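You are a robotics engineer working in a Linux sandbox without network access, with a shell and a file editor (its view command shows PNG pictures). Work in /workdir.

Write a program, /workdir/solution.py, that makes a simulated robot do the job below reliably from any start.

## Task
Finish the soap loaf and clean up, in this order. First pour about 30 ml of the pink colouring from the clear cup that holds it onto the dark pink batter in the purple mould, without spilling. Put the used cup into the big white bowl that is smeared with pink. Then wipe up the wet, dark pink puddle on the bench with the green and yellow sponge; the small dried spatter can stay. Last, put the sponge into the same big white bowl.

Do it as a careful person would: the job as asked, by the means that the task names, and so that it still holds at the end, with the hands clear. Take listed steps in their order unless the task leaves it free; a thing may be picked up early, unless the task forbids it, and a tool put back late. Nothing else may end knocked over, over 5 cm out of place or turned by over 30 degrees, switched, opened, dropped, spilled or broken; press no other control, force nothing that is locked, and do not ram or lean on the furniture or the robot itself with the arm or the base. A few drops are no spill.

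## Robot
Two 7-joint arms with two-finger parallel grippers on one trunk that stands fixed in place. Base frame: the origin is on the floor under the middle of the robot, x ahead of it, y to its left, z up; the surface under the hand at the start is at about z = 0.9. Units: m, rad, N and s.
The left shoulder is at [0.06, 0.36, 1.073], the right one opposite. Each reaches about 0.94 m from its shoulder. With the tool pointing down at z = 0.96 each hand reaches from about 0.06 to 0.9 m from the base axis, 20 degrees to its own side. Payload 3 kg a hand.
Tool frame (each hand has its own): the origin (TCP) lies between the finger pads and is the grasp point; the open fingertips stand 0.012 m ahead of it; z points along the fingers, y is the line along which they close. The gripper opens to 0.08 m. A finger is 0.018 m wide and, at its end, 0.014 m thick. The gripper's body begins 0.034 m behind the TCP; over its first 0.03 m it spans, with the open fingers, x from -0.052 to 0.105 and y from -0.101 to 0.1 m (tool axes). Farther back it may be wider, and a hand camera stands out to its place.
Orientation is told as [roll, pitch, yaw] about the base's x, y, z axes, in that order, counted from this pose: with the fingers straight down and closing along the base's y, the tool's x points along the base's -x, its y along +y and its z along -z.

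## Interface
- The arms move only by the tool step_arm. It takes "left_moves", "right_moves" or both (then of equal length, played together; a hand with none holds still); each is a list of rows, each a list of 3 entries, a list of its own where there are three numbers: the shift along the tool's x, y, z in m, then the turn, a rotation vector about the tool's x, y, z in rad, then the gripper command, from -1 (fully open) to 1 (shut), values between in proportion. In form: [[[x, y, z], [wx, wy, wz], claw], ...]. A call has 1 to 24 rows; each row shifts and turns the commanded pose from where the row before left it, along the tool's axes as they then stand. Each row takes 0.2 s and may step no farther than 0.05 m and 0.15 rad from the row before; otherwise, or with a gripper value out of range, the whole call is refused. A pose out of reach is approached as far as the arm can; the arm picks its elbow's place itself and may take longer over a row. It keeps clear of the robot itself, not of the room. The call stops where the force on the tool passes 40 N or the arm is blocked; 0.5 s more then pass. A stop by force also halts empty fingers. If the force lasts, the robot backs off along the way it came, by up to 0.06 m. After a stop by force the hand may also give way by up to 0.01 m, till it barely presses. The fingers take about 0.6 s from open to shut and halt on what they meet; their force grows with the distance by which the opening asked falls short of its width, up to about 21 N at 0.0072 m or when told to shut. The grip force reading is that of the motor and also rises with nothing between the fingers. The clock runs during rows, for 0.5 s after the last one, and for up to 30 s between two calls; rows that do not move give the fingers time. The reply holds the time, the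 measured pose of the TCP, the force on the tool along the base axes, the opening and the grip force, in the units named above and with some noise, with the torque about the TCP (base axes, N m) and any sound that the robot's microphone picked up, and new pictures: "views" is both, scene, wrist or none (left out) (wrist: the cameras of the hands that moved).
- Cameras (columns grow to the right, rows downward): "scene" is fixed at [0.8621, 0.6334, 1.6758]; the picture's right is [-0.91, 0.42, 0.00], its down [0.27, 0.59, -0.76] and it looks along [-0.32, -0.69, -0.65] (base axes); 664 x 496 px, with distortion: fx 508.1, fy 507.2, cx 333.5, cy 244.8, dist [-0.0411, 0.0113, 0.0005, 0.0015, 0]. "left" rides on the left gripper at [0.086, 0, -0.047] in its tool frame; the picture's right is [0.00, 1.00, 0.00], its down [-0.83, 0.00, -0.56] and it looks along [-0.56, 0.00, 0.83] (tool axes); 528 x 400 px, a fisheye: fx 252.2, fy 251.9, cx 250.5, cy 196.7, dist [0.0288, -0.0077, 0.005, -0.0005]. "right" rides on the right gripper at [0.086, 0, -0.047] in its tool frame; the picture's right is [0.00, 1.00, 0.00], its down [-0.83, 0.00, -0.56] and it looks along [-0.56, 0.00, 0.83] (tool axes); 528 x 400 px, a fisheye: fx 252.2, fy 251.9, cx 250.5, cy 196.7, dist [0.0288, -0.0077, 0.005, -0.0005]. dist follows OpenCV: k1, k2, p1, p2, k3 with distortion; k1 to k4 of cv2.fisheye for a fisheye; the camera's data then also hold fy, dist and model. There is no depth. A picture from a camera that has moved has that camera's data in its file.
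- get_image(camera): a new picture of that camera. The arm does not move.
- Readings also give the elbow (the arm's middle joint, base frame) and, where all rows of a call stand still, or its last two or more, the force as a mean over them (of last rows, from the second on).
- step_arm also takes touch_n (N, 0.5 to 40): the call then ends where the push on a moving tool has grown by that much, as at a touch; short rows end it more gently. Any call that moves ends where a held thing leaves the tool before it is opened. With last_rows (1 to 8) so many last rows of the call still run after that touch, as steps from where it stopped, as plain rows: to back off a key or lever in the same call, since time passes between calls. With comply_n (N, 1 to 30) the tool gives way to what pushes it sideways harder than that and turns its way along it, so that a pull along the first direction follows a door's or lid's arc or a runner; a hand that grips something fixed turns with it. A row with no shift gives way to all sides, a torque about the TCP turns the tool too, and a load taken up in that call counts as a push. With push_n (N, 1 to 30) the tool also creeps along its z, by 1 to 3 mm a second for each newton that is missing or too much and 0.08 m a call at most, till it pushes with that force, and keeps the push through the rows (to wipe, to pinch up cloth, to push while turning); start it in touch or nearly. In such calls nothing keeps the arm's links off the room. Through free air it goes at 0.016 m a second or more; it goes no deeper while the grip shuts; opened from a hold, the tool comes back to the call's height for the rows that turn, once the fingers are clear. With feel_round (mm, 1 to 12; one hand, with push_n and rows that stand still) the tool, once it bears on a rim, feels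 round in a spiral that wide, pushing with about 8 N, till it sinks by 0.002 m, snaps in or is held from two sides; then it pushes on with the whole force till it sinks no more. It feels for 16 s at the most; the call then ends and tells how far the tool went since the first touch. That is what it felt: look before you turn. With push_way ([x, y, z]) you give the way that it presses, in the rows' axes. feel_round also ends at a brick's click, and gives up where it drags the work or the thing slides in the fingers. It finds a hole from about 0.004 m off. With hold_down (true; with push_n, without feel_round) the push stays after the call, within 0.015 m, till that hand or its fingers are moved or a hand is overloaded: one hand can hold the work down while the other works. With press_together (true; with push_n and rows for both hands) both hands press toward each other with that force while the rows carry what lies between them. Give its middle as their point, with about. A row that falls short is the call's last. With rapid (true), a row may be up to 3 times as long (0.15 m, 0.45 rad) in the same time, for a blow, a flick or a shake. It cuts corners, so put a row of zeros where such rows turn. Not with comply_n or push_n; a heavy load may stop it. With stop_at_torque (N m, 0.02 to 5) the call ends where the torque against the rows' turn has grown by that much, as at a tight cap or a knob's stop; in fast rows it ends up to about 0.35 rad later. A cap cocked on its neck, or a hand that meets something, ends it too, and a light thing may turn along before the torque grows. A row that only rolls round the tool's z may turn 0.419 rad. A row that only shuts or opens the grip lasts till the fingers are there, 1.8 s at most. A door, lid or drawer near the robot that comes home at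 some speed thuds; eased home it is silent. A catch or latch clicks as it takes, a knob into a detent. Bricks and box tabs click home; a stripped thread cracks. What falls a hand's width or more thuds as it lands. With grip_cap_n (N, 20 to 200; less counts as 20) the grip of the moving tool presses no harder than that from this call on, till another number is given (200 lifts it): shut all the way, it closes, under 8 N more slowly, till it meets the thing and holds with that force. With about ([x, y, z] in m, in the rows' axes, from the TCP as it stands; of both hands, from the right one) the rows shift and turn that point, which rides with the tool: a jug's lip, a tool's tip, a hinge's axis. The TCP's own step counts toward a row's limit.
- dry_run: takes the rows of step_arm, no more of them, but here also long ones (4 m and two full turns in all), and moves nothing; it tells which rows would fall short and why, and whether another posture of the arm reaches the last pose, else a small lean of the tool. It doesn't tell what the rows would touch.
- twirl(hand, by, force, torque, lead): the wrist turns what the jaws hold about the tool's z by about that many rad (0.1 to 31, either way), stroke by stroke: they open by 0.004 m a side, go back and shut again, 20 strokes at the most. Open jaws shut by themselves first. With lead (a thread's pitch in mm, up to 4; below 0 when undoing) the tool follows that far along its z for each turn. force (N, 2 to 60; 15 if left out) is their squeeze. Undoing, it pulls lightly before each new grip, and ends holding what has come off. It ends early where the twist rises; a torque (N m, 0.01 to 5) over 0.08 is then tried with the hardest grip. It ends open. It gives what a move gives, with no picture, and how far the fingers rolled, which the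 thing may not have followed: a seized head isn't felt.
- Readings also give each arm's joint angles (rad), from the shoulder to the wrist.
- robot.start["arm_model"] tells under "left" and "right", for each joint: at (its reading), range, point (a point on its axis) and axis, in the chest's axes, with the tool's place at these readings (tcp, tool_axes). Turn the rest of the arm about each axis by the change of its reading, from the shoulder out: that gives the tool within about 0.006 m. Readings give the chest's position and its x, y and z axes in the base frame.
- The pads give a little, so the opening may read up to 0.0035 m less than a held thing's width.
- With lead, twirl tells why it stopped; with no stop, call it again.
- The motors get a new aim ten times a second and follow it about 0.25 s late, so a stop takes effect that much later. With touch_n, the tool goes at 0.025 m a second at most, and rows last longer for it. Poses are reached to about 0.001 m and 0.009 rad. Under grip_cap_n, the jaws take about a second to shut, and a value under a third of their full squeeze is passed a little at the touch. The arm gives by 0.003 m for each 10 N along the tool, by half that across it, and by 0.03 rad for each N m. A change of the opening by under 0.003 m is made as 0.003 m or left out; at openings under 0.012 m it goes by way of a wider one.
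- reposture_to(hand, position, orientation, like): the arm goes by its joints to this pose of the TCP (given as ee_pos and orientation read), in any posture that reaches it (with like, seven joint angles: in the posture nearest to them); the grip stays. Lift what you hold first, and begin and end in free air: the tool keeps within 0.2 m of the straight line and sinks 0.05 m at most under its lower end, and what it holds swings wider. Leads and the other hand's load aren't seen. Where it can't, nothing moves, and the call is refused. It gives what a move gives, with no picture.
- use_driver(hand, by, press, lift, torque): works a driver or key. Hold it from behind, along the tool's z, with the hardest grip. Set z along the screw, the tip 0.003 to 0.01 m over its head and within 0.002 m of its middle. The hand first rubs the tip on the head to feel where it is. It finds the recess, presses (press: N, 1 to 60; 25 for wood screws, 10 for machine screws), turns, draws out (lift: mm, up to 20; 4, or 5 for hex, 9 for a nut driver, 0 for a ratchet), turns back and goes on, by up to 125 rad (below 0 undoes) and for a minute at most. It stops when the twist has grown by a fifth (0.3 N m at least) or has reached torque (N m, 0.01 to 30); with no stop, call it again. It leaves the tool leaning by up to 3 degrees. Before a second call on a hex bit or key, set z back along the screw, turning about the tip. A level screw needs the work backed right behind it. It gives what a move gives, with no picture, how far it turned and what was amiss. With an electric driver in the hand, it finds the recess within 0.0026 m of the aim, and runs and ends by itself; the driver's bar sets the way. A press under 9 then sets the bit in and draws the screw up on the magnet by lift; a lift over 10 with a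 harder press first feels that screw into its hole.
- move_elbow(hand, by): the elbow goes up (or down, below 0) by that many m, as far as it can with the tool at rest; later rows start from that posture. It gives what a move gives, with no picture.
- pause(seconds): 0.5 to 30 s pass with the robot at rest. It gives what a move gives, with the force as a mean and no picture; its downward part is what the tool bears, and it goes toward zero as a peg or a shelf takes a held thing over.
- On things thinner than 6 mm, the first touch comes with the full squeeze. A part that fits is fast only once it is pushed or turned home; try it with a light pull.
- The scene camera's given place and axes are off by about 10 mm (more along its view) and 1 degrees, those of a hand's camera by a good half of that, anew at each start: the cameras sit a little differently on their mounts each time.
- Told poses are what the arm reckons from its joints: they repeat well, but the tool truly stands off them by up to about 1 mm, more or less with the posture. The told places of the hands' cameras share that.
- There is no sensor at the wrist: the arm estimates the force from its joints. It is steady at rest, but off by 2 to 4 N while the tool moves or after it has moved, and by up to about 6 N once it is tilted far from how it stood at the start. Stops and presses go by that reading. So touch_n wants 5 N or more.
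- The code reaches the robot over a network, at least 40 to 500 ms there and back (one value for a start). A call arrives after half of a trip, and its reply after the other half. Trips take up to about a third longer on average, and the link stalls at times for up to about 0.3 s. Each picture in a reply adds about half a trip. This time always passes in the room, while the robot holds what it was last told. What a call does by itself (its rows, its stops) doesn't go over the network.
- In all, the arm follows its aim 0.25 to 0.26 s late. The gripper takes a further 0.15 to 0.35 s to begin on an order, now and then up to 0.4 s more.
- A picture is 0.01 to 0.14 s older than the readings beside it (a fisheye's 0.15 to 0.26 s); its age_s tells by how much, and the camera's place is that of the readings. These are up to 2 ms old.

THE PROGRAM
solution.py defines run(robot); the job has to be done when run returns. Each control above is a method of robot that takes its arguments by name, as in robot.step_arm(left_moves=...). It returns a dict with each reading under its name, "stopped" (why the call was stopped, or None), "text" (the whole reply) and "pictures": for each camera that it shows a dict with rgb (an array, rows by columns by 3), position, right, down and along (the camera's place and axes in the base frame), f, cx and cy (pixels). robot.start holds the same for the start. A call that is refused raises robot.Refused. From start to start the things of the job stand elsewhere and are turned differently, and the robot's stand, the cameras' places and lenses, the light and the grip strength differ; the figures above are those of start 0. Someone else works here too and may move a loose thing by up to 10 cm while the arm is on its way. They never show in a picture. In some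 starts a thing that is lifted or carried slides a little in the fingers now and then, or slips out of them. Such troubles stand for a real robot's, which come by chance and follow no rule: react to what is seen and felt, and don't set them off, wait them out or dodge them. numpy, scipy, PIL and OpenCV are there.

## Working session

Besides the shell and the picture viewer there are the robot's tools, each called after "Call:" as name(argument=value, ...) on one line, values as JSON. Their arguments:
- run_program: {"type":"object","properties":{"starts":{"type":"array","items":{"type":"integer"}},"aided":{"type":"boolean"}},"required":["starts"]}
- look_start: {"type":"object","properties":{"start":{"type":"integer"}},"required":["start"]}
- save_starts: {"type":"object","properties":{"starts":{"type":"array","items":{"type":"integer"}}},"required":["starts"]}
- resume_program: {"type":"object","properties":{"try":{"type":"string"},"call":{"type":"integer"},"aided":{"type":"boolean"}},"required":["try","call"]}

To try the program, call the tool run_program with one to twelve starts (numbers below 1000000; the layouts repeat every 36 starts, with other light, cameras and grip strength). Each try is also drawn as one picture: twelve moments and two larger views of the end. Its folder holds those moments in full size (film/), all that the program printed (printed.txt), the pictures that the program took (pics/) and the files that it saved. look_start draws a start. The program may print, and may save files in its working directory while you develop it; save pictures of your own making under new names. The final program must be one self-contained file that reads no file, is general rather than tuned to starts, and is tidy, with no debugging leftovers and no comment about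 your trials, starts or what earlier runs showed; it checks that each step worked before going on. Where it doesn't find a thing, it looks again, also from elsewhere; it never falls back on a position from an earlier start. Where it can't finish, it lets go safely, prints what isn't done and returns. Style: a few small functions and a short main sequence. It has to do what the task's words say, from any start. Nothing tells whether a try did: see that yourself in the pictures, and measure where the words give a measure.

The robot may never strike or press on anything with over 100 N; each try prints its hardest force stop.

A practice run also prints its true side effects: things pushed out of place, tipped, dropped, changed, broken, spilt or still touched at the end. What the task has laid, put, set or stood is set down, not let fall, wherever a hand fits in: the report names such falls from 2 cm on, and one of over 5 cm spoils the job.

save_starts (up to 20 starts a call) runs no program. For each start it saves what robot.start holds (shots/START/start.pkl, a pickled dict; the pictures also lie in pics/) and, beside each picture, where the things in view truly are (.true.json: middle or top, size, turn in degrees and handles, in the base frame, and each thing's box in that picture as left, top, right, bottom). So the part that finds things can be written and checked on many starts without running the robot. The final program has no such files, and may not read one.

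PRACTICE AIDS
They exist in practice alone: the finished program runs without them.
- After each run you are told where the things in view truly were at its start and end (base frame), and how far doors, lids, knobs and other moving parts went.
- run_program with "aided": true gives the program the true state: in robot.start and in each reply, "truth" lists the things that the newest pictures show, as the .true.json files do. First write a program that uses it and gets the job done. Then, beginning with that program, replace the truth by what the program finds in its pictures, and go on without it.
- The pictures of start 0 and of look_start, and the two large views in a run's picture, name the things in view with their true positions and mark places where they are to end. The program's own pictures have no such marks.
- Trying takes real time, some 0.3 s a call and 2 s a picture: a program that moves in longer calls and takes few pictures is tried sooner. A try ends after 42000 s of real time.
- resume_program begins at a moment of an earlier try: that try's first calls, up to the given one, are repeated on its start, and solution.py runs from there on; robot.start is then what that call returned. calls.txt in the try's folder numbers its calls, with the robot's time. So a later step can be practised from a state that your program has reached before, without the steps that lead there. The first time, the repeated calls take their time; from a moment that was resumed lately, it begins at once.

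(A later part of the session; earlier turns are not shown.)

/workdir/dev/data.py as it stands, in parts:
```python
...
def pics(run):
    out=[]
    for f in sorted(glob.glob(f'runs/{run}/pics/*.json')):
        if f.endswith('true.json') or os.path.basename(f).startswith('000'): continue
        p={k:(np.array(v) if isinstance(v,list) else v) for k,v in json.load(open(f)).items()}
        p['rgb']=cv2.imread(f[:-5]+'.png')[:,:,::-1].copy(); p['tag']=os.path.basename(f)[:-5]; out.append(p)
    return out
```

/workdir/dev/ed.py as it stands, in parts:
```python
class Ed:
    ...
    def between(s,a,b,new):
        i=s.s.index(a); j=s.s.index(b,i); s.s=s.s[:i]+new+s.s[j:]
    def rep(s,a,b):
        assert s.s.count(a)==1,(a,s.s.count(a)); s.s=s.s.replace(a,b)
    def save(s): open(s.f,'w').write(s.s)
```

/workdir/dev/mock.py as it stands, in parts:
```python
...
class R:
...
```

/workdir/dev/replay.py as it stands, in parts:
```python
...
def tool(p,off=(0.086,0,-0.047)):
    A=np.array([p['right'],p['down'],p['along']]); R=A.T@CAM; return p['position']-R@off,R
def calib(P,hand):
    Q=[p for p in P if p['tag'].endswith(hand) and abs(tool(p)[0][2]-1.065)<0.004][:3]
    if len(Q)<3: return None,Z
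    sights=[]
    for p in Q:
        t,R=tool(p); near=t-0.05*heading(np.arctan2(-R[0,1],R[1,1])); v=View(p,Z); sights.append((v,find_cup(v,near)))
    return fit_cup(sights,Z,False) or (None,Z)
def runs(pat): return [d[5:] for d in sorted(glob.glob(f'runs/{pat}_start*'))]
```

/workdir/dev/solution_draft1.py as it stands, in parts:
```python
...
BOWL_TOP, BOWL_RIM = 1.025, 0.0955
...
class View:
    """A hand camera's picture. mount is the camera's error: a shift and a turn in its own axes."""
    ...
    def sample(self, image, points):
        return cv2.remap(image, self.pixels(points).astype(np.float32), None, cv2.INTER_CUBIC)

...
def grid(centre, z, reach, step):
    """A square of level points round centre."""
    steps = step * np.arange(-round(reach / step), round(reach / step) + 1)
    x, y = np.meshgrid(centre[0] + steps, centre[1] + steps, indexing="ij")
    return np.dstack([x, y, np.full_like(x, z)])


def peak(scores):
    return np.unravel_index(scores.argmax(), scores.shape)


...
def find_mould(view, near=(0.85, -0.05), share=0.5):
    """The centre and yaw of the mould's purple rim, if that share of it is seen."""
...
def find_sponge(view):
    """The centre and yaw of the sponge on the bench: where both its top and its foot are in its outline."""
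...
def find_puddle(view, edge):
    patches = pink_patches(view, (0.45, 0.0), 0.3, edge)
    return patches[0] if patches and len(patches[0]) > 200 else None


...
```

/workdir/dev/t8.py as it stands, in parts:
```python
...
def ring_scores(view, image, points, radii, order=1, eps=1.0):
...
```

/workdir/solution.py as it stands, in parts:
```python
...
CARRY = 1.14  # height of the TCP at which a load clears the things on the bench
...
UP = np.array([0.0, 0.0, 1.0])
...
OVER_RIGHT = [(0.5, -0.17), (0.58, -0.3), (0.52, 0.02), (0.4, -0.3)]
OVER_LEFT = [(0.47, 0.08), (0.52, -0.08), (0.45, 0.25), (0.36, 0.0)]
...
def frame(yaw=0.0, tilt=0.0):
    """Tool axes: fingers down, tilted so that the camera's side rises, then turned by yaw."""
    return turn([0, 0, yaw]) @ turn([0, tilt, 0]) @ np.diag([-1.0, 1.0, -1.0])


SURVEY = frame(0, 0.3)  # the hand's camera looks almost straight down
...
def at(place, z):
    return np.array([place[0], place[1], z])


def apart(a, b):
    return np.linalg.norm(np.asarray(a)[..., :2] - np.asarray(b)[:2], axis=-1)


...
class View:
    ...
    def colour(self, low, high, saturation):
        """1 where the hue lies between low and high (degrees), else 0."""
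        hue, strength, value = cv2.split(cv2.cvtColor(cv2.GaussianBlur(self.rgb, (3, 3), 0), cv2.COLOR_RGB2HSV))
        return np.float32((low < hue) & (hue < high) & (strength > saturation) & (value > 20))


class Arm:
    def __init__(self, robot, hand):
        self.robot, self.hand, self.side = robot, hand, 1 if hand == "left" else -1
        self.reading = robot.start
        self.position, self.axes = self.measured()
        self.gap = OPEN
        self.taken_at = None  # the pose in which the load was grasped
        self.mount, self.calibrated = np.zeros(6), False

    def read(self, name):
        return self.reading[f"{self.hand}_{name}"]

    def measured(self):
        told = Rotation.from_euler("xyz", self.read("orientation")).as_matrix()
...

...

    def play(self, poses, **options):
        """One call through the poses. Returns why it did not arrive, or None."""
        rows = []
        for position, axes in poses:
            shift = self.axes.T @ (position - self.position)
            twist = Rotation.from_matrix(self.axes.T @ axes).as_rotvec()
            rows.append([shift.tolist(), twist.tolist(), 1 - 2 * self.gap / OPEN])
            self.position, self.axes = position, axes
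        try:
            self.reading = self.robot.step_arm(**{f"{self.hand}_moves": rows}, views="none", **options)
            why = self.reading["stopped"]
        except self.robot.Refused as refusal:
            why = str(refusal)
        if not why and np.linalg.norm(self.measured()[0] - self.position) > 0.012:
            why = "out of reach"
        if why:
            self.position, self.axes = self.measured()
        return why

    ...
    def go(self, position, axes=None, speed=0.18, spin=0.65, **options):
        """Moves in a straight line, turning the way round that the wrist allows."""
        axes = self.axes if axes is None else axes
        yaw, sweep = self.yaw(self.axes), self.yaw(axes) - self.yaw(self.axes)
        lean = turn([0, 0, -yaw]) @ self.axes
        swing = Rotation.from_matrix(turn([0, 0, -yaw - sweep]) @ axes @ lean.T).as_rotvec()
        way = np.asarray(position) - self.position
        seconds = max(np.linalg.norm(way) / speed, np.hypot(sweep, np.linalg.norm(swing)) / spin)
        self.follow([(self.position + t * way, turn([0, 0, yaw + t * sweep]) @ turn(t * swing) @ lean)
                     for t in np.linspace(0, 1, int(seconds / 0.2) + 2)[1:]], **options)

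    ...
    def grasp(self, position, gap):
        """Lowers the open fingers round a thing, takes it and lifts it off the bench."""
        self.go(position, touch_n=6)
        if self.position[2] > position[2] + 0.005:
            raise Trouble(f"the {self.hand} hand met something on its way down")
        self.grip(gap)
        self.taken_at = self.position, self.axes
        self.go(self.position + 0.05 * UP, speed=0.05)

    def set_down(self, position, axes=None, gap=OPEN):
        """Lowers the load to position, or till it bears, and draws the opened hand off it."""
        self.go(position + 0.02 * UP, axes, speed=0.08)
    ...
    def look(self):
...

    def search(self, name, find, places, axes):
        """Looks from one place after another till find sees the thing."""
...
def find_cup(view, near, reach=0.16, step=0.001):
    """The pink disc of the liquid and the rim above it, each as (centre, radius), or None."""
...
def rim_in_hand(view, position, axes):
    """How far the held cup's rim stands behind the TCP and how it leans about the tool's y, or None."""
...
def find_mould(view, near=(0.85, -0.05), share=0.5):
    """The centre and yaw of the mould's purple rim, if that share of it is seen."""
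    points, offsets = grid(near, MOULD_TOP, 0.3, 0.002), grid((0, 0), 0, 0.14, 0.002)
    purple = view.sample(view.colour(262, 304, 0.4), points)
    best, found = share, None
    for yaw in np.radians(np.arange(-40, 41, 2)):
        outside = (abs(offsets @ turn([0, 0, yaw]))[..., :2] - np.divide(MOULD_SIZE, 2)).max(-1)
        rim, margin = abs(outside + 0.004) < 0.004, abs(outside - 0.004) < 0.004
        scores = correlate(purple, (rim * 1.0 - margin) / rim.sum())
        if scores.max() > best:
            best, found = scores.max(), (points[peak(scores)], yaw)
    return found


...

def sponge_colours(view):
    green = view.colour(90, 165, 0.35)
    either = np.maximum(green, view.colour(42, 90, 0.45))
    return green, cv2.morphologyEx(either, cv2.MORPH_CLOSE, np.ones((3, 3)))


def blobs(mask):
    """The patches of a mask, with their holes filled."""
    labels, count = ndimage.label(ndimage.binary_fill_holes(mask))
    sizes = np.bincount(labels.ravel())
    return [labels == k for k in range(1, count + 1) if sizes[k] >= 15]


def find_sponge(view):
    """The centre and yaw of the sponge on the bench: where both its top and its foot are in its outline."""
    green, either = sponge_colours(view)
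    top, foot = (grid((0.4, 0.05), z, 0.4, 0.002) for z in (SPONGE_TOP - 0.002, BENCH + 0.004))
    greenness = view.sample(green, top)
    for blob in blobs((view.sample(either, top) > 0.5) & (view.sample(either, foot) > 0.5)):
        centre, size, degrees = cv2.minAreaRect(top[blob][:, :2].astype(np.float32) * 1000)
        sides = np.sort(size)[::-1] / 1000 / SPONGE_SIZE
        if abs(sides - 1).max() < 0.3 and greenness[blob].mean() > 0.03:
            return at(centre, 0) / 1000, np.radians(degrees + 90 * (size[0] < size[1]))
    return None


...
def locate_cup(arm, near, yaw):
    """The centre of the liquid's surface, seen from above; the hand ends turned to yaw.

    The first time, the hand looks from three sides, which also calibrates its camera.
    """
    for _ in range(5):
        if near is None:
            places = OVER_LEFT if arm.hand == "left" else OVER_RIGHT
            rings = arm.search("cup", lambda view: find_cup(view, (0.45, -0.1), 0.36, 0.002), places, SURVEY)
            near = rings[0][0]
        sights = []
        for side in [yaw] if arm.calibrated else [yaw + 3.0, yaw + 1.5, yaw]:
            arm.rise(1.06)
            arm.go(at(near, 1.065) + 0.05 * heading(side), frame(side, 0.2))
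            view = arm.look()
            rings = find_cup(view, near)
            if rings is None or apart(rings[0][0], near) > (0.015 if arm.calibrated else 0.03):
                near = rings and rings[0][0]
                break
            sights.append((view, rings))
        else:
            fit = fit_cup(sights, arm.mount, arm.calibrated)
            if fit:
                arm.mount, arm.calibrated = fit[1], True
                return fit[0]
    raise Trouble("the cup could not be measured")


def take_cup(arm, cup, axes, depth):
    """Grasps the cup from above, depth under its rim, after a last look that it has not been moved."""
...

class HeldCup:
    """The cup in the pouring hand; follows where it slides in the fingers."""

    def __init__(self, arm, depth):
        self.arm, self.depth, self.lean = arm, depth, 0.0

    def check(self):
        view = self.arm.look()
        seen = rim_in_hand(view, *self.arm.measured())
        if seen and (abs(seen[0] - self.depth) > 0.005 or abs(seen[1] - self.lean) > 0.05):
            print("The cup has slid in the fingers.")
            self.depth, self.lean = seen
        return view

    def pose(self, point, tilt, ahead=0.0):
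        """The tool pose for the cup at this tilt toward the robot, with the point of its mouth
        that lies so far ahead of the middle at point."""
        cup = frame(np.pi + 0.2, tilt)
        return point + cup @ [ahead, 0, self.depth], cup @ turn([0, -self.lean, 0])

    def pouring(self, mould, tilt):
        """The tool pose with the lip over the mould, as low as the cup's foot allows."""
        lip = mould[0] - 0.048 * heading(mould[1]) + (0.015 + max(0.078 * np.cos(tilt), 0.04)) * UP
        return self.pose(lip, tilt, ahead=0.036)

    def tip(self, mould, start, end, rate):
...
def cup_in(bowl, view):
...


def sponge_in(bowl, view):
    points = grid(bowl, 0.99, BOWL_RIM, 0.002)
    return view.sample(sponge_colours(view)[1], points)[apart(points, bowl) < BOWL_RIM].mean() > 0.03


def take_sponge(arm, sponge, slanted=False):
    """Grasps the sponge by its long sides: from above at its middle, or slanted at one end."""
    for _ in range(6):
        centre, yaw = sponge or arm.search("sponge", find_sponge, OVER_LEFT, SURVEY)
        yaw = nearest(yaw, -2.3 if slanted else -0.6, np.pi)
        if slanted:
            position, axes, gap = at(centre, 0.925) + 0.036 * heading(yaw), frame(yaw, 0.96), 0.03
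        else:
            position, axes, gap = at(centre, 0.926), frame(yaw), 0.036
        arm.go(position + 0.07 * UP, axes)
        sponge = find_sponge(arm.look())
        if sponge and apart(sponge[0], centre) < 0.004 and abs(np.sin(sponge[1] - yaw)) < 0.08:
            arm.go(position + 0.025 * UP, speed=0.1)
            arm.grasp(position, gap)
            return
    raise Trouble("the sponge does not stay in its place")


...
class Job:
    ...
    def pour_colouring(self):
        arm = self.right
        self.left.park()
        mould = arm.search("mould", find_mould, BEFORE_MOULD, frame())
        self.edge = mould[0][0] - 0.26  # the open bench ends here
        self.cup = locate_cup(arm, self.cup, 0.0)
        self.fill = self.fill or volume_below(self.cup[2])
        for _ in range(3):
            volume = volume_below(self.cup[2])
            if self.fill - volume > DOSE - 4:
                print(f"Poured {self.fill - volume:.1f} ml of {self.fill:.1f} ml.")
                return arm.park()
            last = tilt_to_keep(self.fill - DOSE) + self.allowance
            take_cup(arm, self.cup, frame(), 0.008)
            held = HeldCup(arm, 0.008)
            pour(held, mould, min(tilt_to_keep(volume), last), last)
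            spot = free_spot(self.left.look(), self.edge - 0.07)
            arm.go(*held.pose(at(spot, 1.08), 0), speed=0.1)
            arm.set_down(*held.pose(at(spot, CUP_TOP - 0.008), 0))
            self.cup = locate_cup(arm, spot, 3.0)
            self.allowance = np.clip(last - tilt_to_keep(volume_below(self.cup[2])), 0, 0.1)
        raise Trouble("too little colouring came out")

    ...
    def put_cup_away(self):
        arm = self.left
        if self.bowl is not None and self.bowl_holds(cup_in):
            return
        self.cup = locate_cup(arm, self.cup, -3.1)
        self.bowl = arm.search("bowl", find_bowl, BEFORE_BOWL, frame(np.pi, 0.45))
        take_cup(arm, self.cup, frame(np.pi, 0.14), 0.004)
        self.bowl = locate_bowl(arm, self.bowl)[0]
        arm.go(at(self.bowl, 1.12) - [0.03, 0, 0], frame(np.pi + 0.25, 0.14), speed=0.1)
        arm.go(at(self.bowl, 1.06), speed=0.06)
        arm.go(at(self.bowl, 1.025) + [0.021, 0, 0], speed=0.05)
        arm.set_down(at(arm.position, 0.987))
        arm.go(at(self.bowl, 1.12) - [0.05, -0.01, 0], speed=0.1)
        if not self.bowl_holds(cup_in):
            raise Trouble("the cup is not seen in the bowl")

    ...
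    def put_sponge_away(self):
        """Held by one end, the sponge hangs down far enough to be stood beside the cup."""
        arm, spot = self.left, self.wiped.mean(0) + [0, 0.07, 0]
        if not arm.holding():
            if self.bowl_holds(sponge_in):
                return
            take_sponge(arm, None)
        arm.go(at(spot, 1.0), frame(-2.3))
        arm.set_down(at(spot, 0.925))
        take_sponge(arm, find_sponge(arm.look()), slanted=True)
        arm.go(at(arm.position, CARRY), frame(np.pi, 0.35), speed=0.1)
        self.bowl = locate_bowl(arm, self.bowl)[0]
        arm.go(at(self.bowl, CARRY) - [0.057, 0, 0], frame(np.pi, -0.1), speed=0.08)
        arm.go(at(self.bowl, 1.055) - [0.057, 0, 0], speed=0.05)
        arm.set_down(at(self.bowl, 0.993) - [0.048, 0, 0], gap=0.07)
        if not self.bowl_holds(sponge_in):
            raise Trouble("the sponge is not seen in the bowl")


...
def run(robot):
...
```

```bash
cd /workdir && cat dev/ed.py dev/mock.py && echo ------- && cat dev/t16.py && echo ------ && cat dev/t18.py && echo ----- && cat dev/replay.py dev/data.py && ls runs | tail -30
```

```text
class Ed:
    def __init__(s,f='solution.py'): s.f=f; s.s=open(f).read()
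    def between(s,a,b,new):
        i=s.s.index(a); j=s.s.index(b,i); s.s=s.s[:i]+new+s.s[j:]
    def rep(s,a,b):
        assert s.s.count(a)==1,(a,s.s.count(a)); s.s=s.s.replace(a,b)
    def save(s): open(s.f,'w').write(s.s)
# flow check with a kinematic stand-in and canned finders
import sys,pickle; sys.path.insert(0,'dev'); sys.path.insert(0,'.')
import numpy as np, solution as S
from scipy.spatial.transform import Rotation as Ro
from data import *
P=load('009')[23]; pic=pick(P,'puddle')
class R:
    class Refused(Exception): pass
    def __init__(s):
        s.p={'left':np.array([.467,.13,1.322]),'right':np.array([.62,-.3,1.29])}; s.R={h:S.frame() for h in s.p}; s.g={h:-1 for h in s.p}; s.t=0; s.n=0; s.pics=0; s.start=s.rd()
    def rd(s):
        d={'stopped':None,'pictures':{h:pic for h in s.p}}; s.n+=1
        for h in s.p:
            d[h+'_ee_pos']=s.p[h].tolist(); d[h+'_orientation']=Ro.from_matrix(s.R[h]@S.frame()).as_euler('xyz').tolist(); d[h+'_gripper_force']=10*(s.g[h]>-0.7); d[h+'_finger_gap']=0.04*(1-s.g[h])
        return d
    def step_arm(s,left_moves=None,right_moves=None,views=None,**k):
        h='left' if left_moves else 'right'; rows=left_moves or right_moves; assert 1<=len(rows)<=24
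        for a,w,g in rows:
            assert np.linalg.norm(a)<=0.05 and np.linalg.norm(w)<=0.15 and -1<=g<=1,(a,w,g)
            s.p[h]=s.p[h]+s.R[h]@a; s.R[h]=s.R[h]@S.turn(w); s.g[h]=g; s.t+=max(0.2,np.linalg.norm(a)/0.025 if 'touch_n' in k else 0)
        s.t+=0.5
        if '-v' in sys.argv: print('%.0f'%s.t,h,s.p[h].round(3),np.round(Ro.from_matrix(s.R[h]@S.frame()).as_euler('xyz'),2),round(g,2),k)
        return s.rd()
    def pause(s,seconds): s.t+=seconds; return s.rd()
    def get_image(s,camera): s.pics+=1; return s.rd()
cup=np.array([.5,-.1,.9302]); lv=iter([.9302,.9195,.9195,.9195]); last=[None]
S.find_mould=lambda v,*a:(np.array([.85,-.05,.98]),-0.07)
S.find_bowl=lambda v,*a:np.array([.75,.14,1.025])
def fc(v,near,*a): last[0]=near; return [(S.at(near,.927),.03),(S.at(near,.978),.037)]
S.find_cup=fc; S.fit_cup=lambda s,m,c:(S.at(last[0],next(lv)),m); S.rim_is_at=lambda *a:True
S.find_sponge=lambda v:(np.array([.4,.1,0]),0.5); S.sponge_in=lambda *a:True
pp=S.pink_patches; S.find_puddle=lambda v,e:pp(v,(.45,0),.3,e)[0]; S.pink_patches=lambda *a:[]; S.rim_in_hand=lambda *a:None
r=R(); S.run(r); print(r.t,r.n,r.pics)
-------
from replay import *
ims=[]
for r in runs('01[13]'):
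    P=pics(r); cR,mR=calib(P,'right'); cL,mL=calib(P,'left'); line=r[9:]
    line+=' V %.1f %.1f'%(volume_below(cR[2]) if cR is not None else 0,volume_below(cL[2]) if cL is not None else 0)
    for p in P:
        t,R=tool(p)
        if p['tag'].endswith('right') and t[0]>0.62 and t[2]<1.2 and R[0,2]>0.4:
            v=View(p,mR); s=rim_in_hand(v,t,R); line+=f" | {p['tag'][:3]} {s and (round(s[0]*1e3,1),round(s[1]*57.3,1))}"
            if r[9:] in('915410','769233','938099'):
                im=p['rgb'].copy()
                if s:
                    d,l=s; x,y=CUP_RIM*CIRCLE[:,:2].T; rim=np.stack([x*np.cos(l)-d*np.sin(l),.96*y,-x*np.sin(l)-d*np.cos(l)],-1)
                    for q in v.pixels(t+rim@R.T)[::3]: cv2.circle(im,tuple(int(round(a)) for a in q),1,(0,255,0),-1)
                ims.append(label(im,r[9:]+' '+p['tag']))
        if p['tag'].endswith('left') and abs(t[2]-1.27)<0.01 and R[0,0]>0.5:
            v=View(p,mL); pts=grid((0.75,0.15),BOWL_TOP,0.2+BOWL_RIM,0.002); sc=ring_scores(v,v.blue,pts,BOWL_RIM+np.arange(-0.006,0.009,0.002),2).max(0)
            b=peak(sc*(apart(pts,(0.75,0.15))<0.2)); sm=(v.sample(v.pink,pts)>20)[apart(pts,pts[b])<BOWL_RIM].mean()
            if line.count('bowl')<4: line+=f" | bowl {pts[b][:2].round(3)} {sc[b]:.2f} {sm:.4f}"
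    print(line)
tile(ims,3)
------
from replay import *
H={'green':[],'yellow':[]}; bad=[]; n={'sponge':0,'colour cup':0,'purple soap mould':0}; errs={k:[] for k in n}
for d in sorted(glob.glob('shots/*')):
    st=pickle.load(open(d+'/start.pkl','rb'))
    for h in 'left','right':
        p=st['pictures'][h]; v=View(p,Z); T=json.load(open(f'{d}/pics/000_{h}.true.json')); T=T if isinstance(T,list) else T.get('things')
        for t in T:
            if t['name'] not in n: continue
            c=np.array(t['centre']); q=v.pixels(c+np.array([[a,b,0] for a in(-.07,.07) for b in (-.07,.07)])*(1.8 if 'mould' in t['name'] else 0.9))
            if q[:,1].min()<0 or q[:,1].max()>265 or abs(q[:,0]-255).max()>215: continue
            n[t['name']]+=1
            if t['name']=='sponge': r=find_sponge(v); r=r and r[0]
            elif t['name']=='colour cup': r=find_cup(v,(0.45,-0.1),0.36,0.002); r=r and r[0][0]
            else: r=find_mould(v); r=r and r[0]
            if r is None or apart(r,c)>0.03: bad.append((d,h,t['name'],None if r is None else r.round(3),c,q.mean(0).round()))
            else: errs[t['name']].append(apart(r,c))
            if t['name']=='sponge':
                hsv=cv2.cvtColor(cv2.GaussianBlur(v.rgb,(3,3),0),cv2.COLOR_RGB2HSV); H['green'].append(np.median(v.sample(hsv,grid(c,0.932,0.015,0.003)).reshape(-1,3),0))
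                x0,y0=q.min(0).astype(int); x1,y1=q.max(0).astype(int); b=hsv[y0:y1,x0:x1].reshape(-1,3); b=b[(b[:,0]>25)&(b[:,0]<75)&(b[:,1]>0.3)]
                if len(b)>60: H['yellow'].append(np.median(b,0))
print(n,{k:np.round(np.percentile(e,[50,100])*1e3) for k,e in errs.items() if e})
for k,a in H.items(): print(k,np.percentile(a,[0,50,100],axis=0).T.round(2).tolist())
for b in bad: print(b)
-----
# rebuild calibrations from a run's pictures
import sys; sys.path.insert(0,'dev'); sys.path.insert(0,'.')
from data import *; import solution as S; from solution import *
Z=np.zeros(6)
CAM=np.array([[0,1,0],[-0.83,0,-0.56],[-0.56,0,0.83]]); CAM/=np.linalg.norm(CAM,axis=1)[:,None]
def tool(p,off=(0.086,0,-0.047)):
    A=np.array([p['right'],p['down'],p['along']]); R=A.T@CAM; return p['position']-R@off,R
def calib(P,hand):
    Q=[p for p in P if p['tag'].endswith(hand) and abs(tool(p)[0][2]-1.065)<0.004][:3]
    if len(Q)<3: return None,Z
    sights=[]
    for p in Q:
        t,R=tool(p); near=t-0.05*heading(np.arctan2(-R[0,1],R[1,1])); v=View(p,Z); sights.append((v,find_cup(v,near)))
    return fit_cup(sights,Z,False) or (None,Z)
def runs(pat): return [d[5:] for d in sorted(glob.glob(f'runs/{pat}_start*'))]
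import pickle,glob,re,cv2,numpy as np
def load(pat='010'):
    D={}
    for f in sorted(glob.glob(f'runs/{pat}_start*/e.pkl'),key=lambda s:int(re.search(r'start(\d+)',s).group(1))):
        D[int(re.search(r'start(\d+)',f).group(1))]=pickle.load(open(f,'rb'))
    return D
def pick(P,tag): return [p for p in P if p['tag']==tag][-1]
def tile(ims,n,out='dev/a.png'):
    H=max(i.shape[0] for i in ims);W=max(i.shape[1] for i in ims)
    ims=[cv2.copyMakeBorder(i if i.ndim==3 else np.dstack([i]*3),0,H-i.shape[0],0,W-i.shape[1],0) for i in ims]
    while len(ims)%n: ims.append(ims[0]*0)
    cv2.imwrite(out,np.vstack([np.hstack(ims[i:i+n]) for i in range(0,len(ims),n)])[:,:,::-1])
def label(im,t):
    im=np.ascontiguousarray(im); cv2.putText(im,str(t),(3,16),0,0.55,(0,0,255),2); return im
import json,os
def pics(run):
    out=[]
    for f in sorted(glob.glob(f'runs/{run}/pics/*.json')):
        if f.endswith('true.json') or os.path.basename(f).startswith('000'): continue
        p={k:(np.array(v) if isinstance(v,list) else v) for k,v in json.load(open(f)).items()}
        p['rgb']=cv2.imread(f[:-5]+'.png')[:,:,::-1].copy(); p['tag']=os.path.basename(f)[:-5]; out.append(p)
    return out
007_start11
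008_start11
009_start23
010_start0
010_start1
010_start10
010_start12
010_start13
010_start14
010_start2
010_start5
010_start6
010_start7
010_start8
010_start9
011_start40
011_start51
012_start40
013_start301411
013_start34303
013_start423016
013_start549359
013_start625333
013_start734868
013_start769233
013_start814550
013_start872865
013_start875113
013_start915410
013_start938099
```

```bash
cd /workdir && time python dev/t16.py; cat dev/lay.py | head -20; python dev/lay.py | head -40
```

```text
40 V 73.7 45.1 | 038 (np.float64(7.0), np.float64(2.0)) | 043 (np.float64(7.0), np.float64(2.0)) | 054 (np.float64(7.0), np.float64(2.0)) | bowl [0.746 0.222] 0.82 0.0464
51 V 73.4 43.7 | 039 (np.float64(6.5), np.float64(1.4)) | 044 (np.float64(6.5), np.float64(1.4)) | 055 (np.float64(6.5), np.float64(1.1)) | bowl [0.746 0.122] 0.80 0.0344
301411 V 0.0 0.0
34303 V 72.0 42.3 | 038 (np.float64(5.5), np.float64(1.1)) | 043 (np.float64(5.5), np.float64(1.1)) | 054 (np.float64(5.5), np.float64(0.9)) | bowl [0.794 0.172] 0.80 0.0426
423016 V 73.3 42.3 | 039 (np.float64(5.0), np.float64(0.9)) | 044 (np.float64(5.0), np.float64(0.6)) | 055 (np.float64(5.5), np.float64(0.3)) | bowl [0.694 0.07 ] 0.84 0.0438
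549359 V 73.8 43.0 | 040 (np.float64(6.5), np.float64(1.1)) | 045 (np.float64(6.0), np.float64(1.4)) | 056 (np.float64(6.5), np.float64(0.9)) | bowl [0.694 0.07 ] 0.83 0.0440
625333 V 72.7 42.8 | 038 (np.float64(5.5), np.float64(0.3)) | 043 (np.float64(5.5), np.float64(0.3)) | 054 (np.float64(5.5), np.float64(0.3)) | bowl [0.744 0.072] 0.79 0.0414
734868 V 73.3 43.5 | 042 (np.float64(5.0), np.float64(0.9)) | 047 (np.float64(5.0), np.float64(0.6)) | 058 (np.float64(5.5), np.float64(0.0)) | bowl [0.794 0.12 ] 0.75 0.0403
769233 V 73.1 40.8 | 041 (np.float64(7.0), np.float64(2.6)) | 046 (np.float64(7.0), np.float64(2.9)) | 057 (np.float64(7.0), np.float64(2.6)) | bowl [0.744 0.122] 0.82 0.0390
814550 V 73.5 41.9 | 038 (np.float64(5.0), np.float64(1.1)) | 043 (np.float64(4.5), np.float64(1.4)) | 054 (np.float64(5.0), np.float64(1.1)) | bowl [0.744 0.072] 0.79 0.0407 | bowl [0.744 0.072] 0.84 0.0440 | bowl [0.746 0.072] 0.78 0.0341 | bowl [0.744 0.072] 0.80 0.0358
872865 V 73.5 43.5 | 038 (np.float64(6.0), np.float64(0.6)) | 043 (np.float64(6.0), np.float64(0.9)) | 054 (np.float64(6.0), np.float64(0.6)) | bowl [0.746 0.17 ] 0.79 0.0384
875113 V 71.9 41.4 | 039 (np.float64(5.5), np.float64(1.1)) | 044 (np.float64(5.5), np.float64(1.1)) | 055 (np.float64(5.5), np.float64(1.1)) | bowl [0.696 0.072] 0.85 0.0464
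915410 V 73.0 33.8 | 038 (np.float64(6.5), np.float64(2.3)) | 043 (np.float64(6.5), np.float64(2.3)) | 054 (np.float64(7.0), np.float64(2.0)) | bowl [0.744 0.072] 0.80 0.0362 | bowl [0.742 0.072] 0.82 0.0338 | bowl [0.746 0.072] 0.78 0.0281 | bowl [0.744 0.072] 0.76 0.0352
938099 V 72.0 40.9 | 038 (np.float64(4.5), np.float64(0.6)) | 043 (np.float64(4.5), np.float64(0.6)) | 054 (np.float64(4.5), np.float64(0.6)) | bowl [0.794 0.07 ] 0.77 0.0468
import json,glob,numpy as np
def things(s):
    T={}
    for f in glob.glob(f'shots/{s}/pics/*.true.json'):
        d=json.load(open(f)); d=d if isinstance(d,list) else d.get('things',d)
        for t in d: T[t['name'],tuple(np.round(t.get('centre',t.get('top',[0,0,0])),2))]=t
    return list(T.values())
ALL=[]
for s in range(36):
    T=things(s); m=[t for t in T if t['name']=='purple soap mould']
    if not m: continue
    m=np.array(m[0]['centre'])
    for t in T:
        if t['name'] not in('colour cup','sponge') and 'centre' in t and 'size' in t: ALL.append((t['name'],np.array(t['centre'])[:2]-m[:2],t['size'],t.get('foot_top_z',[0,t['centre'][2]+t['size'][2]/2])[1]))
for s in range(36):
    T=things(s); g=lambda n:([t for t in T if t['name']==n] or [None])[0]
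    m,c,sp=g('purple soap mould'),g('colour cup'),g('sponge'); m=np.array(m['centre'])[:2]
    line=f'{s:2d} mould {m}'
    for t in c,sp:
        if t is None: line+=' ?'; continue
 0 mould [ 0.893 -0.067] | ur cup [ 0.619 -0.352] 0.06 to jar lid 0.99 pud 0.32 | sponge [0.327 0.056] 0.38 to batter bowl 1.02 pud 0.21 yaw 6
 1 mould [ 0.892 -0.067] | ur cup [ 0.549 -0.168] 0.20 to jar lid 0.99 pud 0.13 | sponge [0.326 0.021] 0.39 to batter bowl 1.02 pud 0.19 yaw 153
 2 mould [ 0.842 -0.117] | ur cup [0.5   0.011] 0.16 to batter bowl 1.02 pud 0.12 | sponge [0.281 0.02 ] 0.37 to batter bowl 1.02 pud 0.21 yaw 71
 3 mould [ 0.892 -0.067] | ur cup [ 0.447 -0.286] 0.24 to jar lid 0.99 pud 0.24 | sponge [ 0.36  -0.077] 0.39 to batter bowl 1.02 pud 0.14 yaw 151
 4 mould [0.843 0.033] | ur cup [ 0.475 -0.233] 0.16 to jar lid 0.99 pud 0.28 | sponge [0.299 0.092] 0.38 to batter bowl 1.02 pud 0.16 yaw 69
 5 mould [ 0.893 -0.067] | ur cup [ 0.55  -0.196] 0.18 to jar lid 0.99 pud 0.15 | sponge [0.377 0.169] 0.32 to stick blende 0.96 pud 0.25 yaw 51
 6 mould [ 0.842 -0.017] | ur cup [ 0.462 -0.138] 0.22 to jar lid 0.99 pud 0.14 | sponge [0.389 0.107] 0.27 to batter bowl 1.02 pud 0.13 yaw 161
 7 mould [ 0.892 -0.067] | ur cup [ 0.52  -0.351] 0.16 to jar lid 0.99 pud 0.30 | sponge [0.45  0.246] 0.23 to stick blende 0.96 pud 0.30 yaw 29
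 8 mould [ 0.892 -0.067] | ur cup [ 0.442 -0.184] 0.28 to jar lid 0.99 pud 0.14 | sponge [0.473 0.148] 0.23 to batter bowl 1.02 pud 0.20 yaw 161
 9 mould [ 0.842 -0.017] | ur cup [ 0.415 -0.286] 0.21 to jar lid 0.99 pud 0.29 | sponge [0.437 0.284] 0.19 to stick blende 0.96 pud 0.29 yaw 51
10 mould [ 0.842 -0.067] | ur cup [ 0.381 -0.242] 0.26 to jar lid 0.99 pud 0.20 | sponge [0.375 0.089] 0.28 to batter bowl 1.02 pud 0.16 yaw 149
11 mould [ 0.893 -0.117] | ur cup [ 0.426 -0.236] 0.29 to jar lid 0.99 pud 0.15 | sponge [ 0.342 -0.114] 0.40 to batter bowl 1.02 pud 0.16 yaw 106
12 mould [ 0.843 -0.017] | ur cup [ 0.358 -0.152] 0.30 to jar lid 0.99 pud 0.18 | sponge [0.443 0.229] 0.21 to batter bowl 1.02 pud 0.23 yaw 175
13 mould [ 0.843 -0.117] | ur cup [ 0.46  -0.374] 0.17 to jar lid 0.99 pud 0.27 | sponge [0.321 0.011] 0.34 to batter bowl 1.02 pud 0.17 yaw 80
14 mould [ 0.843 -0.117] | ur cup [ 0.357 -0.262] 0.30 to jar lid 0.99 pud 0.19 | sponge [ 0.325 -0.123] 0.38 to batter bowl 1.02 pud 0.13 yaw 70
15 mould [ 0.842 -0.067] | ur cup [ 0.403 -0.188] 0.27 to jar lid 0.99 pud 0.14 | sponge [ 0.294 -0.064] 0.40 to batter bowl 1.02 pud 0.16 yaw 163
16 mould [ 0.792 -0.117] | ur cup [ 0.377 -0.317] 0.21 to jar lid 0.99 pud 0.22 | sponge [0.243 0.025] 0.36 to batter bowl 1.02 pud 0.20 yaw 79
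17 mould [ 0.842 -0.017] | ur cup [ 0.574 -0.039] 0.19 to batter bowl 1.02 pud 0.13 | sponge [0.313 0.002] 0.38 to batter bowl 1.02 pud 0.14 yaw 58
18 mould [ 0.892 -0.067] | ur cup [ 0.487 -0.347] 0.19 to jar lid 0.99 pud 0.30 | sponge [0.445 0.209] 0.24 to stick blende 0.96 pud 0.27 yaw 97
19 mould [ 0.842 -0.017] | ur cup [ 0.545 -0.282] 0.08 to jar lid 0.99 pud 0.30 | sponge [0.28  0.045] 0.39 to batter bowl 1.02 pud 0.18 yaw 69
20 mould [ 0.842 -0.067] | ur cup [ 0.471 -0.331] 0.16 to jar lid 0.99 pud 0.28 | sponge [0.263 0.147] 0.39 to batter bowl 1.02 pud 0.27 yaw 79
21 mould [ 0.843 -0.067] | ur cup [0.426 0.073] 0.23 to batter bowl 1.02 pud 0.13 | sponge [0.454 0.181] 0.20 to batter bowl 1.02 pud 0.23 yaw 10
22 mould [ 0.842 -0.117] | ur cup [ 0.478 -0.355] 0.15 to jar lid 0.99 pud 0.25 | sponge [0.405 0.107] 0.25 to batter bowl 1.02 pud 0.21 yaw 49
23 mould [ 0.892 -0.017] | ur cup [ 0.567 -0.172] 0.15 to jar lid 0.99 pud 0.18 | sponge [0.439 0.202] 0.26 to batter bowl 1.02 pud 0.21 yaw 56
24 mould [ 0.892 -0.067] | ur cup [ 0.474 -0.295] 0.21 to jar lid 0.99 pud 0.24 | sponge [0.392 0.066] 0.32 to batter bowl 1.02 pud 0.16 yaw 12
25 mould [ 0.793 -0.117] | ur cup [ 0.341 -0.247] 0.27 to jar lid 0.99 pud 0.16 | sponge [0.213 0.149] 0.37 to stick blende 0.96 pud 0.31 yaw 170
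26 mould [ 0.842 -0.067] | ur cup [ 0.44  -0.258] 0.20 to jar lid 0.99 pud 0.21 | sponge [0.336 0.22 ] 0.30 to stick blende 0.96 pud 0.30 yaw 173
27 mould [ 0.892 -0.067] | ur cup [ 0.575 -0.206] 0.16 to jar lid 0.99 pud 0.17 | sponge [0.366 0.123] 0.33 to batter bowl 1.02 pud 0.22 yaw 162
28 mould [ 0.842 -0.117] | ur cup [ 0.378 -0.252] 0.28 to jar lid 0.99 pud 0.17 | sponge [0.27  0.138] 0.37 to stick blende 0.96 pud 0.30 yaw 35
29 mould [ 0.842 -0.067] | ur cup [ 0.531 -0.263] 0.12 to jar lid 0.99 pud 0.23 | sponge [0.327 0.155] 0.32 to batter bowl 1.02 pud 0.24 yaw 100
30 mould [ 0.842 -0.067] | ur cup [ 0.528 -0.294] 0.11 to jar lid 0.99 pud 0.25 | sponge [0.447 0.074] 0.21 to batter bowl 1.02 pud 0.13 yaw 53
31 mould [ 0.892 -0.017] | ur cup [ 0.54 -0.24] 0.15 to jar lid 0.99 pud 0.24 | sponge [0.493 0.126] 0.21 to batter bowl 1.02 pud 0.13 yaw 127
32 mould [ 0.842 -0.017] | ur cup [ 0.422 -0.131] 0.25 to jar lid 0.99 pud 0.13 | sponge [ 0.298 -0.047] 0.40 to jar lid 0.99 pud 0.16 yaw 174
33 mould [ 0.843 -0.017] | ur cup [ 0.515 -0.287] 0.12 to jar lid 0.99 pud 0.29 | sponge [0.385 0.121] 0.27 to batter bowl 1.02 pud 0.14 yaw 71
34 mould [ 0.842 -0.067] | ur cup [ 0.495 -0.263] 0.15 to jar lid 0.99 pud 0.22 | sponge [0.418 0.181] 0.23 to stick blende 0.96 pud 0.24 yaw 143
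35 mould [ 0.793 -0.117] | ur cup [ 0.395 -0.215] 0.24 to jar lid 0.99 pud 0.11 | sponge [0.314 0.114] 0.29 to batter bowl 1.02 pud 0.23 yaw 160
real	0m45.487s
user	0m44.738s
sys	0m0.987s
```

```bash
cd /workdir && cp solution.py dev/solution_v2b.py && cat > dev/e20.py <<'EOF'
from ed import Ed
e=Ed()
# colours
e.rep("view.colour(262, 304, 0.4)","view.colour(262, 308, 0.4)")
e.between("def sponge_colours(view):","def blobs(mask):",'''def sponge_colours(view):
    """1 where the picture is green or yellow."""
    return cv2.morphologyEx(view.colour(42, 165, 0.3), cv2.MORPH_CLOSE, np.ones((3, 3)))


''')
e.rep("    green, either = sponge_colours(view)\n","    green, either = view.colour(100, 165, 0.3), sponge_colours(view)\n")
e.rep("sponge_colours(view)[1]","sponge_colours(view)")
# cup search
e.rep('''    for _ in range(5):
        if near is None:
            places = OVER_LEFT if arm.hand == "left" else OVER_RIGHT
            rings = arm.search("cup", lambda view: find_cup(view, (0.45, -0.1), 0.36, 0.002), places, SURVEY)
''','''    for attempt in range(5):
        if near is None:
            places = np.roll(OVER_LEFT if arm.hand == "left" else OVER_RIGHT, -attempt, 0)
            rings = arm.search("cup", lambda view: find_cup(view, (0.37, -0.13), 0.38, 0.002), places, SURVEY)
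''')
# reach
e.rep('''        self.reading = robot.start
        self.position, self.axes = self.measured()
''','''        self.shoulder = np.array([0.06, 0.36 * self.side, 1.073])
        self.reading = robot.start
        self.position, self.axes = self.measured()
''')
e.rep('''    def play(self, poses, **options):
''','''    def within_reach(self, position, axes):
        """The position, drawn level toward the shoulder as far as the arm's length demands."""
        for _ in range(100):
            wrist = position - 0.207 * axes[:, 2] - self.shoulder
            along, across = wrist @ axes[:, 2], np.linalg.norm(wrist @ axes[:, :2])
            if np.hypot(along, across - 0.088) < 0.707:
                break
            position = position - 0.002 * at(wrist, 0) / np.hypot(*wrist[:2])
        return position

    def play(self, poses, **options):
''')
e.rep("        way = np.asarray(position) - self.position\n","        way = self.within_reach(np.asarray(position), axes) - self.position\n")
# grasp and lift apart
e.rep('''        """Lowers the open fingers round a thing, takes it and lifts it off the bench."""''','''        """Lowers the open fingers round a thing and closes them on it."""''')
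e.rep('''        self.taken_at = self.position, self.axes
        self.go(self.position + 0.05 * UP, speed=0.05)
''','''        self.taken_at = self.position, self.axes

    def lift(self):
        self.go(self.position + 0.05 * UP, speed=0.05)
''')
e.between("class HeldCup:","    def pose(self, point",'''class HeldCup:
    """The cup in the pouring hand, from when it is grasped; follows where it slides in the fingers."""

    def __init__(self, arm, depth):
        self.arm, self.depth, self.lean = arm, depth, 0.0
        self.rim = rim_in_hand(arm.look(), *arm.measured())

    def check(self):
        view = self.arm.look()
        seen = rim_in_hand(view, *self.arm.measured())
        if seen and self.rim:
            deeper, turned = np.subtract(seen, self.rim)
            if abs(deeper) > 0.003 or abs(turned) > 0.04:
                print(f"The cup has slid in the fingers by {1000 * deeper:.0f} mm and {turned:.2f} rad.")
                self.depth, self.lean, self.rim = self.depth + deeper, self.lean + turned, seen
        return view

''')
e.rep('''            held = HeldCup(arm, 0.008)
''','''            held = HeldCup(arm, 0.008)
            arm.lift()
''')
e.rep('''            arm.grasp(position, gap)
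            return
''','''            arm.grasp(position, gap)
            return arm.lift()
''')
e.rep('''        take_cup(arm, self.cup, frame(np.pi, 0.14), 0.004)
''','''        tilt = np.clip(0.14 + 5 * (apart(self.bowl, arm.shoulder) - 0.77), 0.14, 0.4)  # a slanted hand reaches farther
        take_cup(arm, self.cup, frame(np.pi, tilt), 0.004)
        arm.lift()
''')
e.rep("frame(np.pi + 0.25, 0.14), speed=0.1)","frame(np.pi + 0.25, tilt), speed=0.1)")
e.rep('''        arm.go(at(self.bowl, CARRY) - [0.057, 0, 0], frame(np.pi, -0.1), speed=0.08)
        arm.go(at(self.bowl, 1.055) - [0.057, 0, 0], speed=0.05)
''','''        arm.go(at(self.bowl, 1.115) - [0.06, 0, 0], frame(np.pi, 0.0), speed=0.08)
        arm.go(at(self.bowl, 1.055) - [0.057, 0, 0], frame(np.pi, -0.1), speed=0.05)
''')
e.save()
EOF
python dev/e20.py && cat > dev/mock2.py <<'EOF'
# reach check for all mould places
import sys; sys.argv=sys.argv[:1]; exec(open('dev/mock.py').read().split("r=R()")[0])
wr=S.Arm.within_reach
def dist(a,p,ax):
    w=p-0.207*ax[:,2]-a.shoulder; return np.hypot(w@ax[:,2],np.linalg.norm(w@ax[:,:2])-0.088)
def w2(a,p,ax):
    q=wr(a,p,ax)
    if np.linalg.norm(q-p)>0: print('   clamp',a.hand,p.round(3),np.round(Ro.from_matrix(ax@S.frame()).as_euler('xyz'),2),'by %.3f'%np.linalg.norm(q-p))
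    return q
S.Arm.within_reach=w2
pl=S.Arm.play; mx=[0]
def p2(a,poses,**k):
    mx[0]=max(mx[0],*[dist(a,*p) for p in poses]); return pl(a,poses,**k)
S.Arm.play=p2
for m in (.893,-.117),(.893,-.067),(.893,-.017),(.793,-.117),(.843,.033),(.93,-.15):
    print(m); lv=iter([.9302,.9195,.9195,.9195]); mx[0]=0
    S.find_mould=lambda v,*a:(np.array([*m,.98]),-0.07); S.find_bowl=lambda v,*a:np.array([m[0]-.097,m[1]+.189,1.025])
    r=R(); S.run(r); print(round(r.t),r.n,r.pics,mx)
EOF
python dev/mock2.py; time python dev/t18.py
```

```text
(0.893, -0.117)
Poured 29.4 ml of 71.9 ml.
   clamp left [0.748 0.072 1.063] [ 0.   -0.1   3.14] by 0.002
   clamp left [0.746 0.073 1.14 ] [ 0.   -0.1   3.14] by 0.028
Done.
216 152 27 [np.float64(0.7057180306027967)]
(0.893, -0.067)
Poured 29.4 ml of 71.9 ml.
   clamp left [0.748 0.122 1.14 ] [ 0.   -0.1   3.14] by 0.012
Done.
216 152 27 [np.float64(0.7063741502679813)]
(0.893, -0.017)
   clamp right [ 0.879 -0.007  1.073] [ 0.    0.6  -2.94] by 0.008
Poured 29.4 ml of 71.9 ml.
Done.
216 152 27 [np.float64(0.7147040069132243)]
(0.793, -0.117)
Poured 29.4 ml of 71.9 ml.
Done.
213 152 27 [np.float64(0.6728793131526711)]
(0.843, 0.033)
Poured 29.4 ml of 71.9 ml.
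Done.
216 152 27 [np.float64(0.6934053520852567)]
(0.93, -0.15)
Poured 29.4 ml of 71.9 ml.
   clamp left [0.854 0.039 1.025] [ 0.    0.4  -2.89] by 0.012
   clamp left [0.843 0.044 1.057] [ 0.    0.4  -2.89] by 0.006
   clamp left [0.773 0.039 1.115] [0.   0.   3.14] by 0.034
   clamp left [0.776 0.039 1.055] [ 0.   -0.1   3.14] by 0.038
   clamp left [0.785 0.039 1.013] [ 0.   -0.1   3.14] by 0.036
   clamp left [0.785 0.039 0.993] [ 0.   -0.1   3.14] by 0.032
   clamp left [0.756 0.052 1.063] [ 0.   -0.1   3.14] by 0.016
   clamp left [0.741 0.058 1.14 ] [ 0.   -0.1   3.14] by 0.028
Done.
217 152 27 [np.float64(0.7067726005458022)]
{'sponge': 36, 'colour cup': 58, 'purple soap mould': 18} {'sponge': array([ 6., 16.]), 'colour cup': array([ 7., 28.]), 'purple soap mould': array([ 9., 22.])}
green [[126.62, 136.64, 140.43], [0.46, 0.61, 0.83], [62.24, 93.96, 119.3]]
yellow [[49.02, 51.09, 57.51], [0.42, 0.52, 0.67], [114.99, 140.38, 176.21]]
('shots/17', 'right', 'colour cup', array([0.786, 0.042, 0.927]), array([ 0.574, -0.039,  0.939]), array([330., 121.]))
('shots/2', 'left', 'colour cup', array([ 0.478, -0.01 ,  0.927]), array([0.5  , 0.011, 0.939]), array([110.,  72.]))
real	0m31.535s
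user	0m31.114s
sys	0m0.608s
```

```bash
cd /workdir && cat > dev/e21.py <<'EOF'
from ed import Ed
e=Ed()
e.rep("find_cup(view, (0.37, -0.13), 0.38, 0.002)","find_cup(view, (0.33, -0.11), 0.36, 0.002)")
e.rep("< 0.707:","< 0.711:")
e.save()
EOF
python dev/e21.py; sed -i 's/(0.45,-0.1),0.36/(0.33,-0.11),0.36/' dev/t18.py; python dev/t18.py; cat > dev/t20.py <<'EOF'
# all finders on the pictures of unaided runs, by the pose of each picture
from replay import *
import sys
for r in runs(sys.argv[1]):
    P=pics(r); cR,mR=calib(P,'right'); cL,mL=calib(P,'left'); line=r[9:]+':'
    for p in P:
        t,R=tool(p); hand=p['tag'].split('_')[1]; v=View(p,mR if hand=='right' else mL); n=p['tag'][:3]
        if hand=='right' and abs(t[2]-1.27)<0.01:
            if R[2,2]<-0.99: m=find_mould(v); line+=f" {n}M{m and m[0][:2].round(2)}"
            else: c=find_cup(v,(0.33,-0.11),0.36,0.002); line+=f" {n}C{c and c[0][0][:2].round(2)}"
        if hand=='right' and t[0]>0.62 and t[2]<1.2 and R[0,2]>0.4:
            m=find_mould(v,share=0.2); line+=f" {n}m{m and m[0][:2].round(3)}"
        if hand=='left' and abs(t[2]-1.27)<0.01 and R[0,0]<0 and R[2,0]>0.2:
            s=find_sponge(v); pu=find_puddle(v,0.62); line+=f" {n}S{s and s[0][:2].round(2)}P{None if pu is None else len(pu)}"
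        if hand=='left' and abs(t[2]-1.15)<0.004 and R[0,0]>0.5:
            pts=grid(t+[.07,0,0],BOWL_TOP,0.12+BOWL_RIM,0.002); sc=ring_scores(v,v.blue,pts,BOWL_RIM+np.arange(-0.006,0.009,0.002),2).max(0)
            b=peak(sc*(apart(pts,t+[.07,0,0])<0.12)); sm=(v.sample(v.pink,pts)>20)[apart(pts,pts[b])<BOWL_RIM].mean()
            line+=f" {n}B({sc[b]:.2f} {sm:.3f} c{int(cup_in(pts[b],v))} s{int(sponge_in(pts[b],v))})"
    print(line)
EOF
python dev/t20.py '01[13]'
```

```text
{'sponge': 36, 'colour cup': 58, 'purple soap mould': 18} {'sponge': array([ 6., 16.]), 'colour cup': array([ 7., 28.]), 'purple soap mould': array([ 9., 22.])}
green [[126.62, 136.64, 140.43], [0.46, 0.61, 0.83], [62.24, 93.96, 119.3]]
yellow [[49.02, 51.09, 57.51], [0.42, 0.52, 0.67], [114.99, 140.38, 176.21]]
('shots/2', 'left', 'colour cup', array([ 0.478, -0.01 ,  0.927]), array([0.5  , 0.011, 0.939]), array([110.,  72.]))
40: 005M[0.84 0.03] 008C[ 0.47 -0.23] 038m[0.84  0.032] 043m[0.84  0.032] 054m[0.84  0.032] 104B(0.67 0.051 c0 s0) 118B(0.83 0.094 c1 s0) 122S[0.3  0.09]P894 126S[0.3  0.09]P894 170B(0.59 0.065 c1 s1) 181B(0.83 0.071 c1 s1)
51: 005M[ 0.85 -0.07] 009C[ 0.4  -0.19] 039m[ 0.842 -0.066] 044m[ 0.842 -0.066] 055m[ 0.842 -0.066] 104B(0.59 0.034 c0 s0) 118B(0.80 0.099 c1 s0) 123S[ 0.3  -0.06]P889 126S[ 0.3  -0.06]P888 172B(0.58 0.059 c1 s1) 183B(0.79 0.081 c1 s1)
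301411: 005M[ 0.84 -0.02] 008M[ 0.84 -0.03] 016M[ 0.84 -0.02] 019M[ 0.84 -0.03] 027M[ 0.84 -0.02] 031M[ 0.84 -0.03] 038M[ 0.84 -0.02] 042M[ 0.84 -0.03]
34303: 005M[ 0.9  -0.02] 008C[ 0.55 -0.24] 038m[ 0.894 -0.018] 043m[ 0.894 -0.018] 054m[ 0.894 -0.018] 104B(0.64 0.034 c0 s0) 118B(0.80 0.100 c1 s0) 122S[0.49 0.13]P901 126S[0.49 0.13]P900 170B(0.53 0.053 c1 s1) 181B(0.76 0.088 c1 s1)
423016: 005M[ 0.79 -0.12] 009C[ 0.38 -0.32] 039m[ 0.792 -0.116] 044m[ 0.792 -0.116] 055m[ 0.792 -0.116] 105B(0.70 0.031 c0 s0) 119B(0.80 0.111 c1 s0) 124S[0.25 0.02]P891 127S[0.25 0.02]P890 171B(0.59 0.061 c1 s1) 183B(0.81 0.084 c1 s1)
549359: 005M[ 0.79 -0.11] 009C[ 0.4  -0.21] 040m[ 0.79  -0.114] 045m[ 0.79  -0.114] 056m[ 0.79  -0.114] 105B(0.60 0.042 c0 s0) 120B(0.81 0.101 c1 s0) 125S[0.32 0.11]P891 128S[0.32 0.11]P893 146S[0.32 0.11]P885 190B(0.55 0.057 c1 s1) 201B(0.82 0.084 c1 s1)
625333: 005M[ 0.85 -0.12] 008C[ 0.47 -0.38] 038m[ 0.844 -0.116] 043m[ 0.844 -0.116] 054m[ 0.844 -0.116] 104B(0.70 0.030 c0 s0) 118B(0.80 0.104 c1 s0) 122S[0.32 0.01]P905 126S[0.32 0.01]P898 172B(0.50 0.054 c1 s1) 183B(0.80 0.083 c1 s1)
734868: 005M[ 0.9  -0.07] 008C[ 0.63 -0.37] 042m[ 0.892 -0.066] 047m[ 0.892 -0.062] 058m[ 0.892 -0.066] 108B(0.60 0.021 c0 s0) 122B(0.80 0.093 c1 s0) 127S[0.33 0.06]P912 130S[0.33 0.06]P916 175B(0.55 0.053 c1 s1) 186B(0.77 0.068 c1 s1)
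769233: 005M[ 0.84 -0.07] 008C[0.42 0.09] 041m[ 0.84  -0.068] 046m[ 0.84  -0.066] 057m[ 0.84  -0.066] 107B(0.65 0.029 c0 s0) 121B(0.82 0.097 c1 s0) 125S[0.46 0.18]P890 129S[0.46 0.18]P889 173B(0.58 0.063 c1 s1) 184B(0.80 0.079 c1 s1)
814550: 005M[ 0.84 -0.11] 008C[ 0.36 -0.26] 038m[ 0.844 -0.116] 043m[ 0.844 -0.116] 054m[ 0.844 -0.116]
872865: 005M[ 0.85 -0.02] 008C[ 0.42 -0.29] 038m[ 0.842 -0.016] 043m[ 0.842 -0.014] 054m[ 0.842 -0.016] 104B(0.65 0.032 c0 s0) 118B(0.80 0.093 c1 s0) 123S[0.44 0.28]P890 126S[0.44 0.28]P887 172B(0.57 0.058 c1 s1) 183B(0.80 0.079 c1 s1)
875113: 005M[ 0.79 -0.12] 009C[ 0.34 -0.25] 039m[ 0.792 -0.118] 044m[ 0.792 -0.118] 055m[ 0.792 -0.118] 104B(0.64 0.031 c0 s0) 118B(0.81 0.100 c1 s0) 123S[0.22 0.15]P855 126S[0.22 0.15]P767 177B(0.61 0.058 c1 s1) 188B(0.78 0.076 c1 s1)
915410: 005M[ 0.84 -0.12] 008C[0.5  0.02] 038m[ 0.84  -0.116] 043m[ 0.84  -0.116] 054m[ 0.84  -0.116] 123B(0.61 0.028 c0 s0) 137B(0.80 0.090 c1 s0) 142S[0.29 0.02]P896 145S[0.28 0.02]P896 192B(0.56 0.045 c1 s1) 203B(0.77 0.069 c1 s1)
938099: 005M[ 0.9  -0.11] 008C[ 0.43 -0.23] 038m[ 0.892 -0.114] 043m[ 0.892 -0.114] 054m[ 0.892 -0.114] 103B(0.61 0.038 c0 s0)
```

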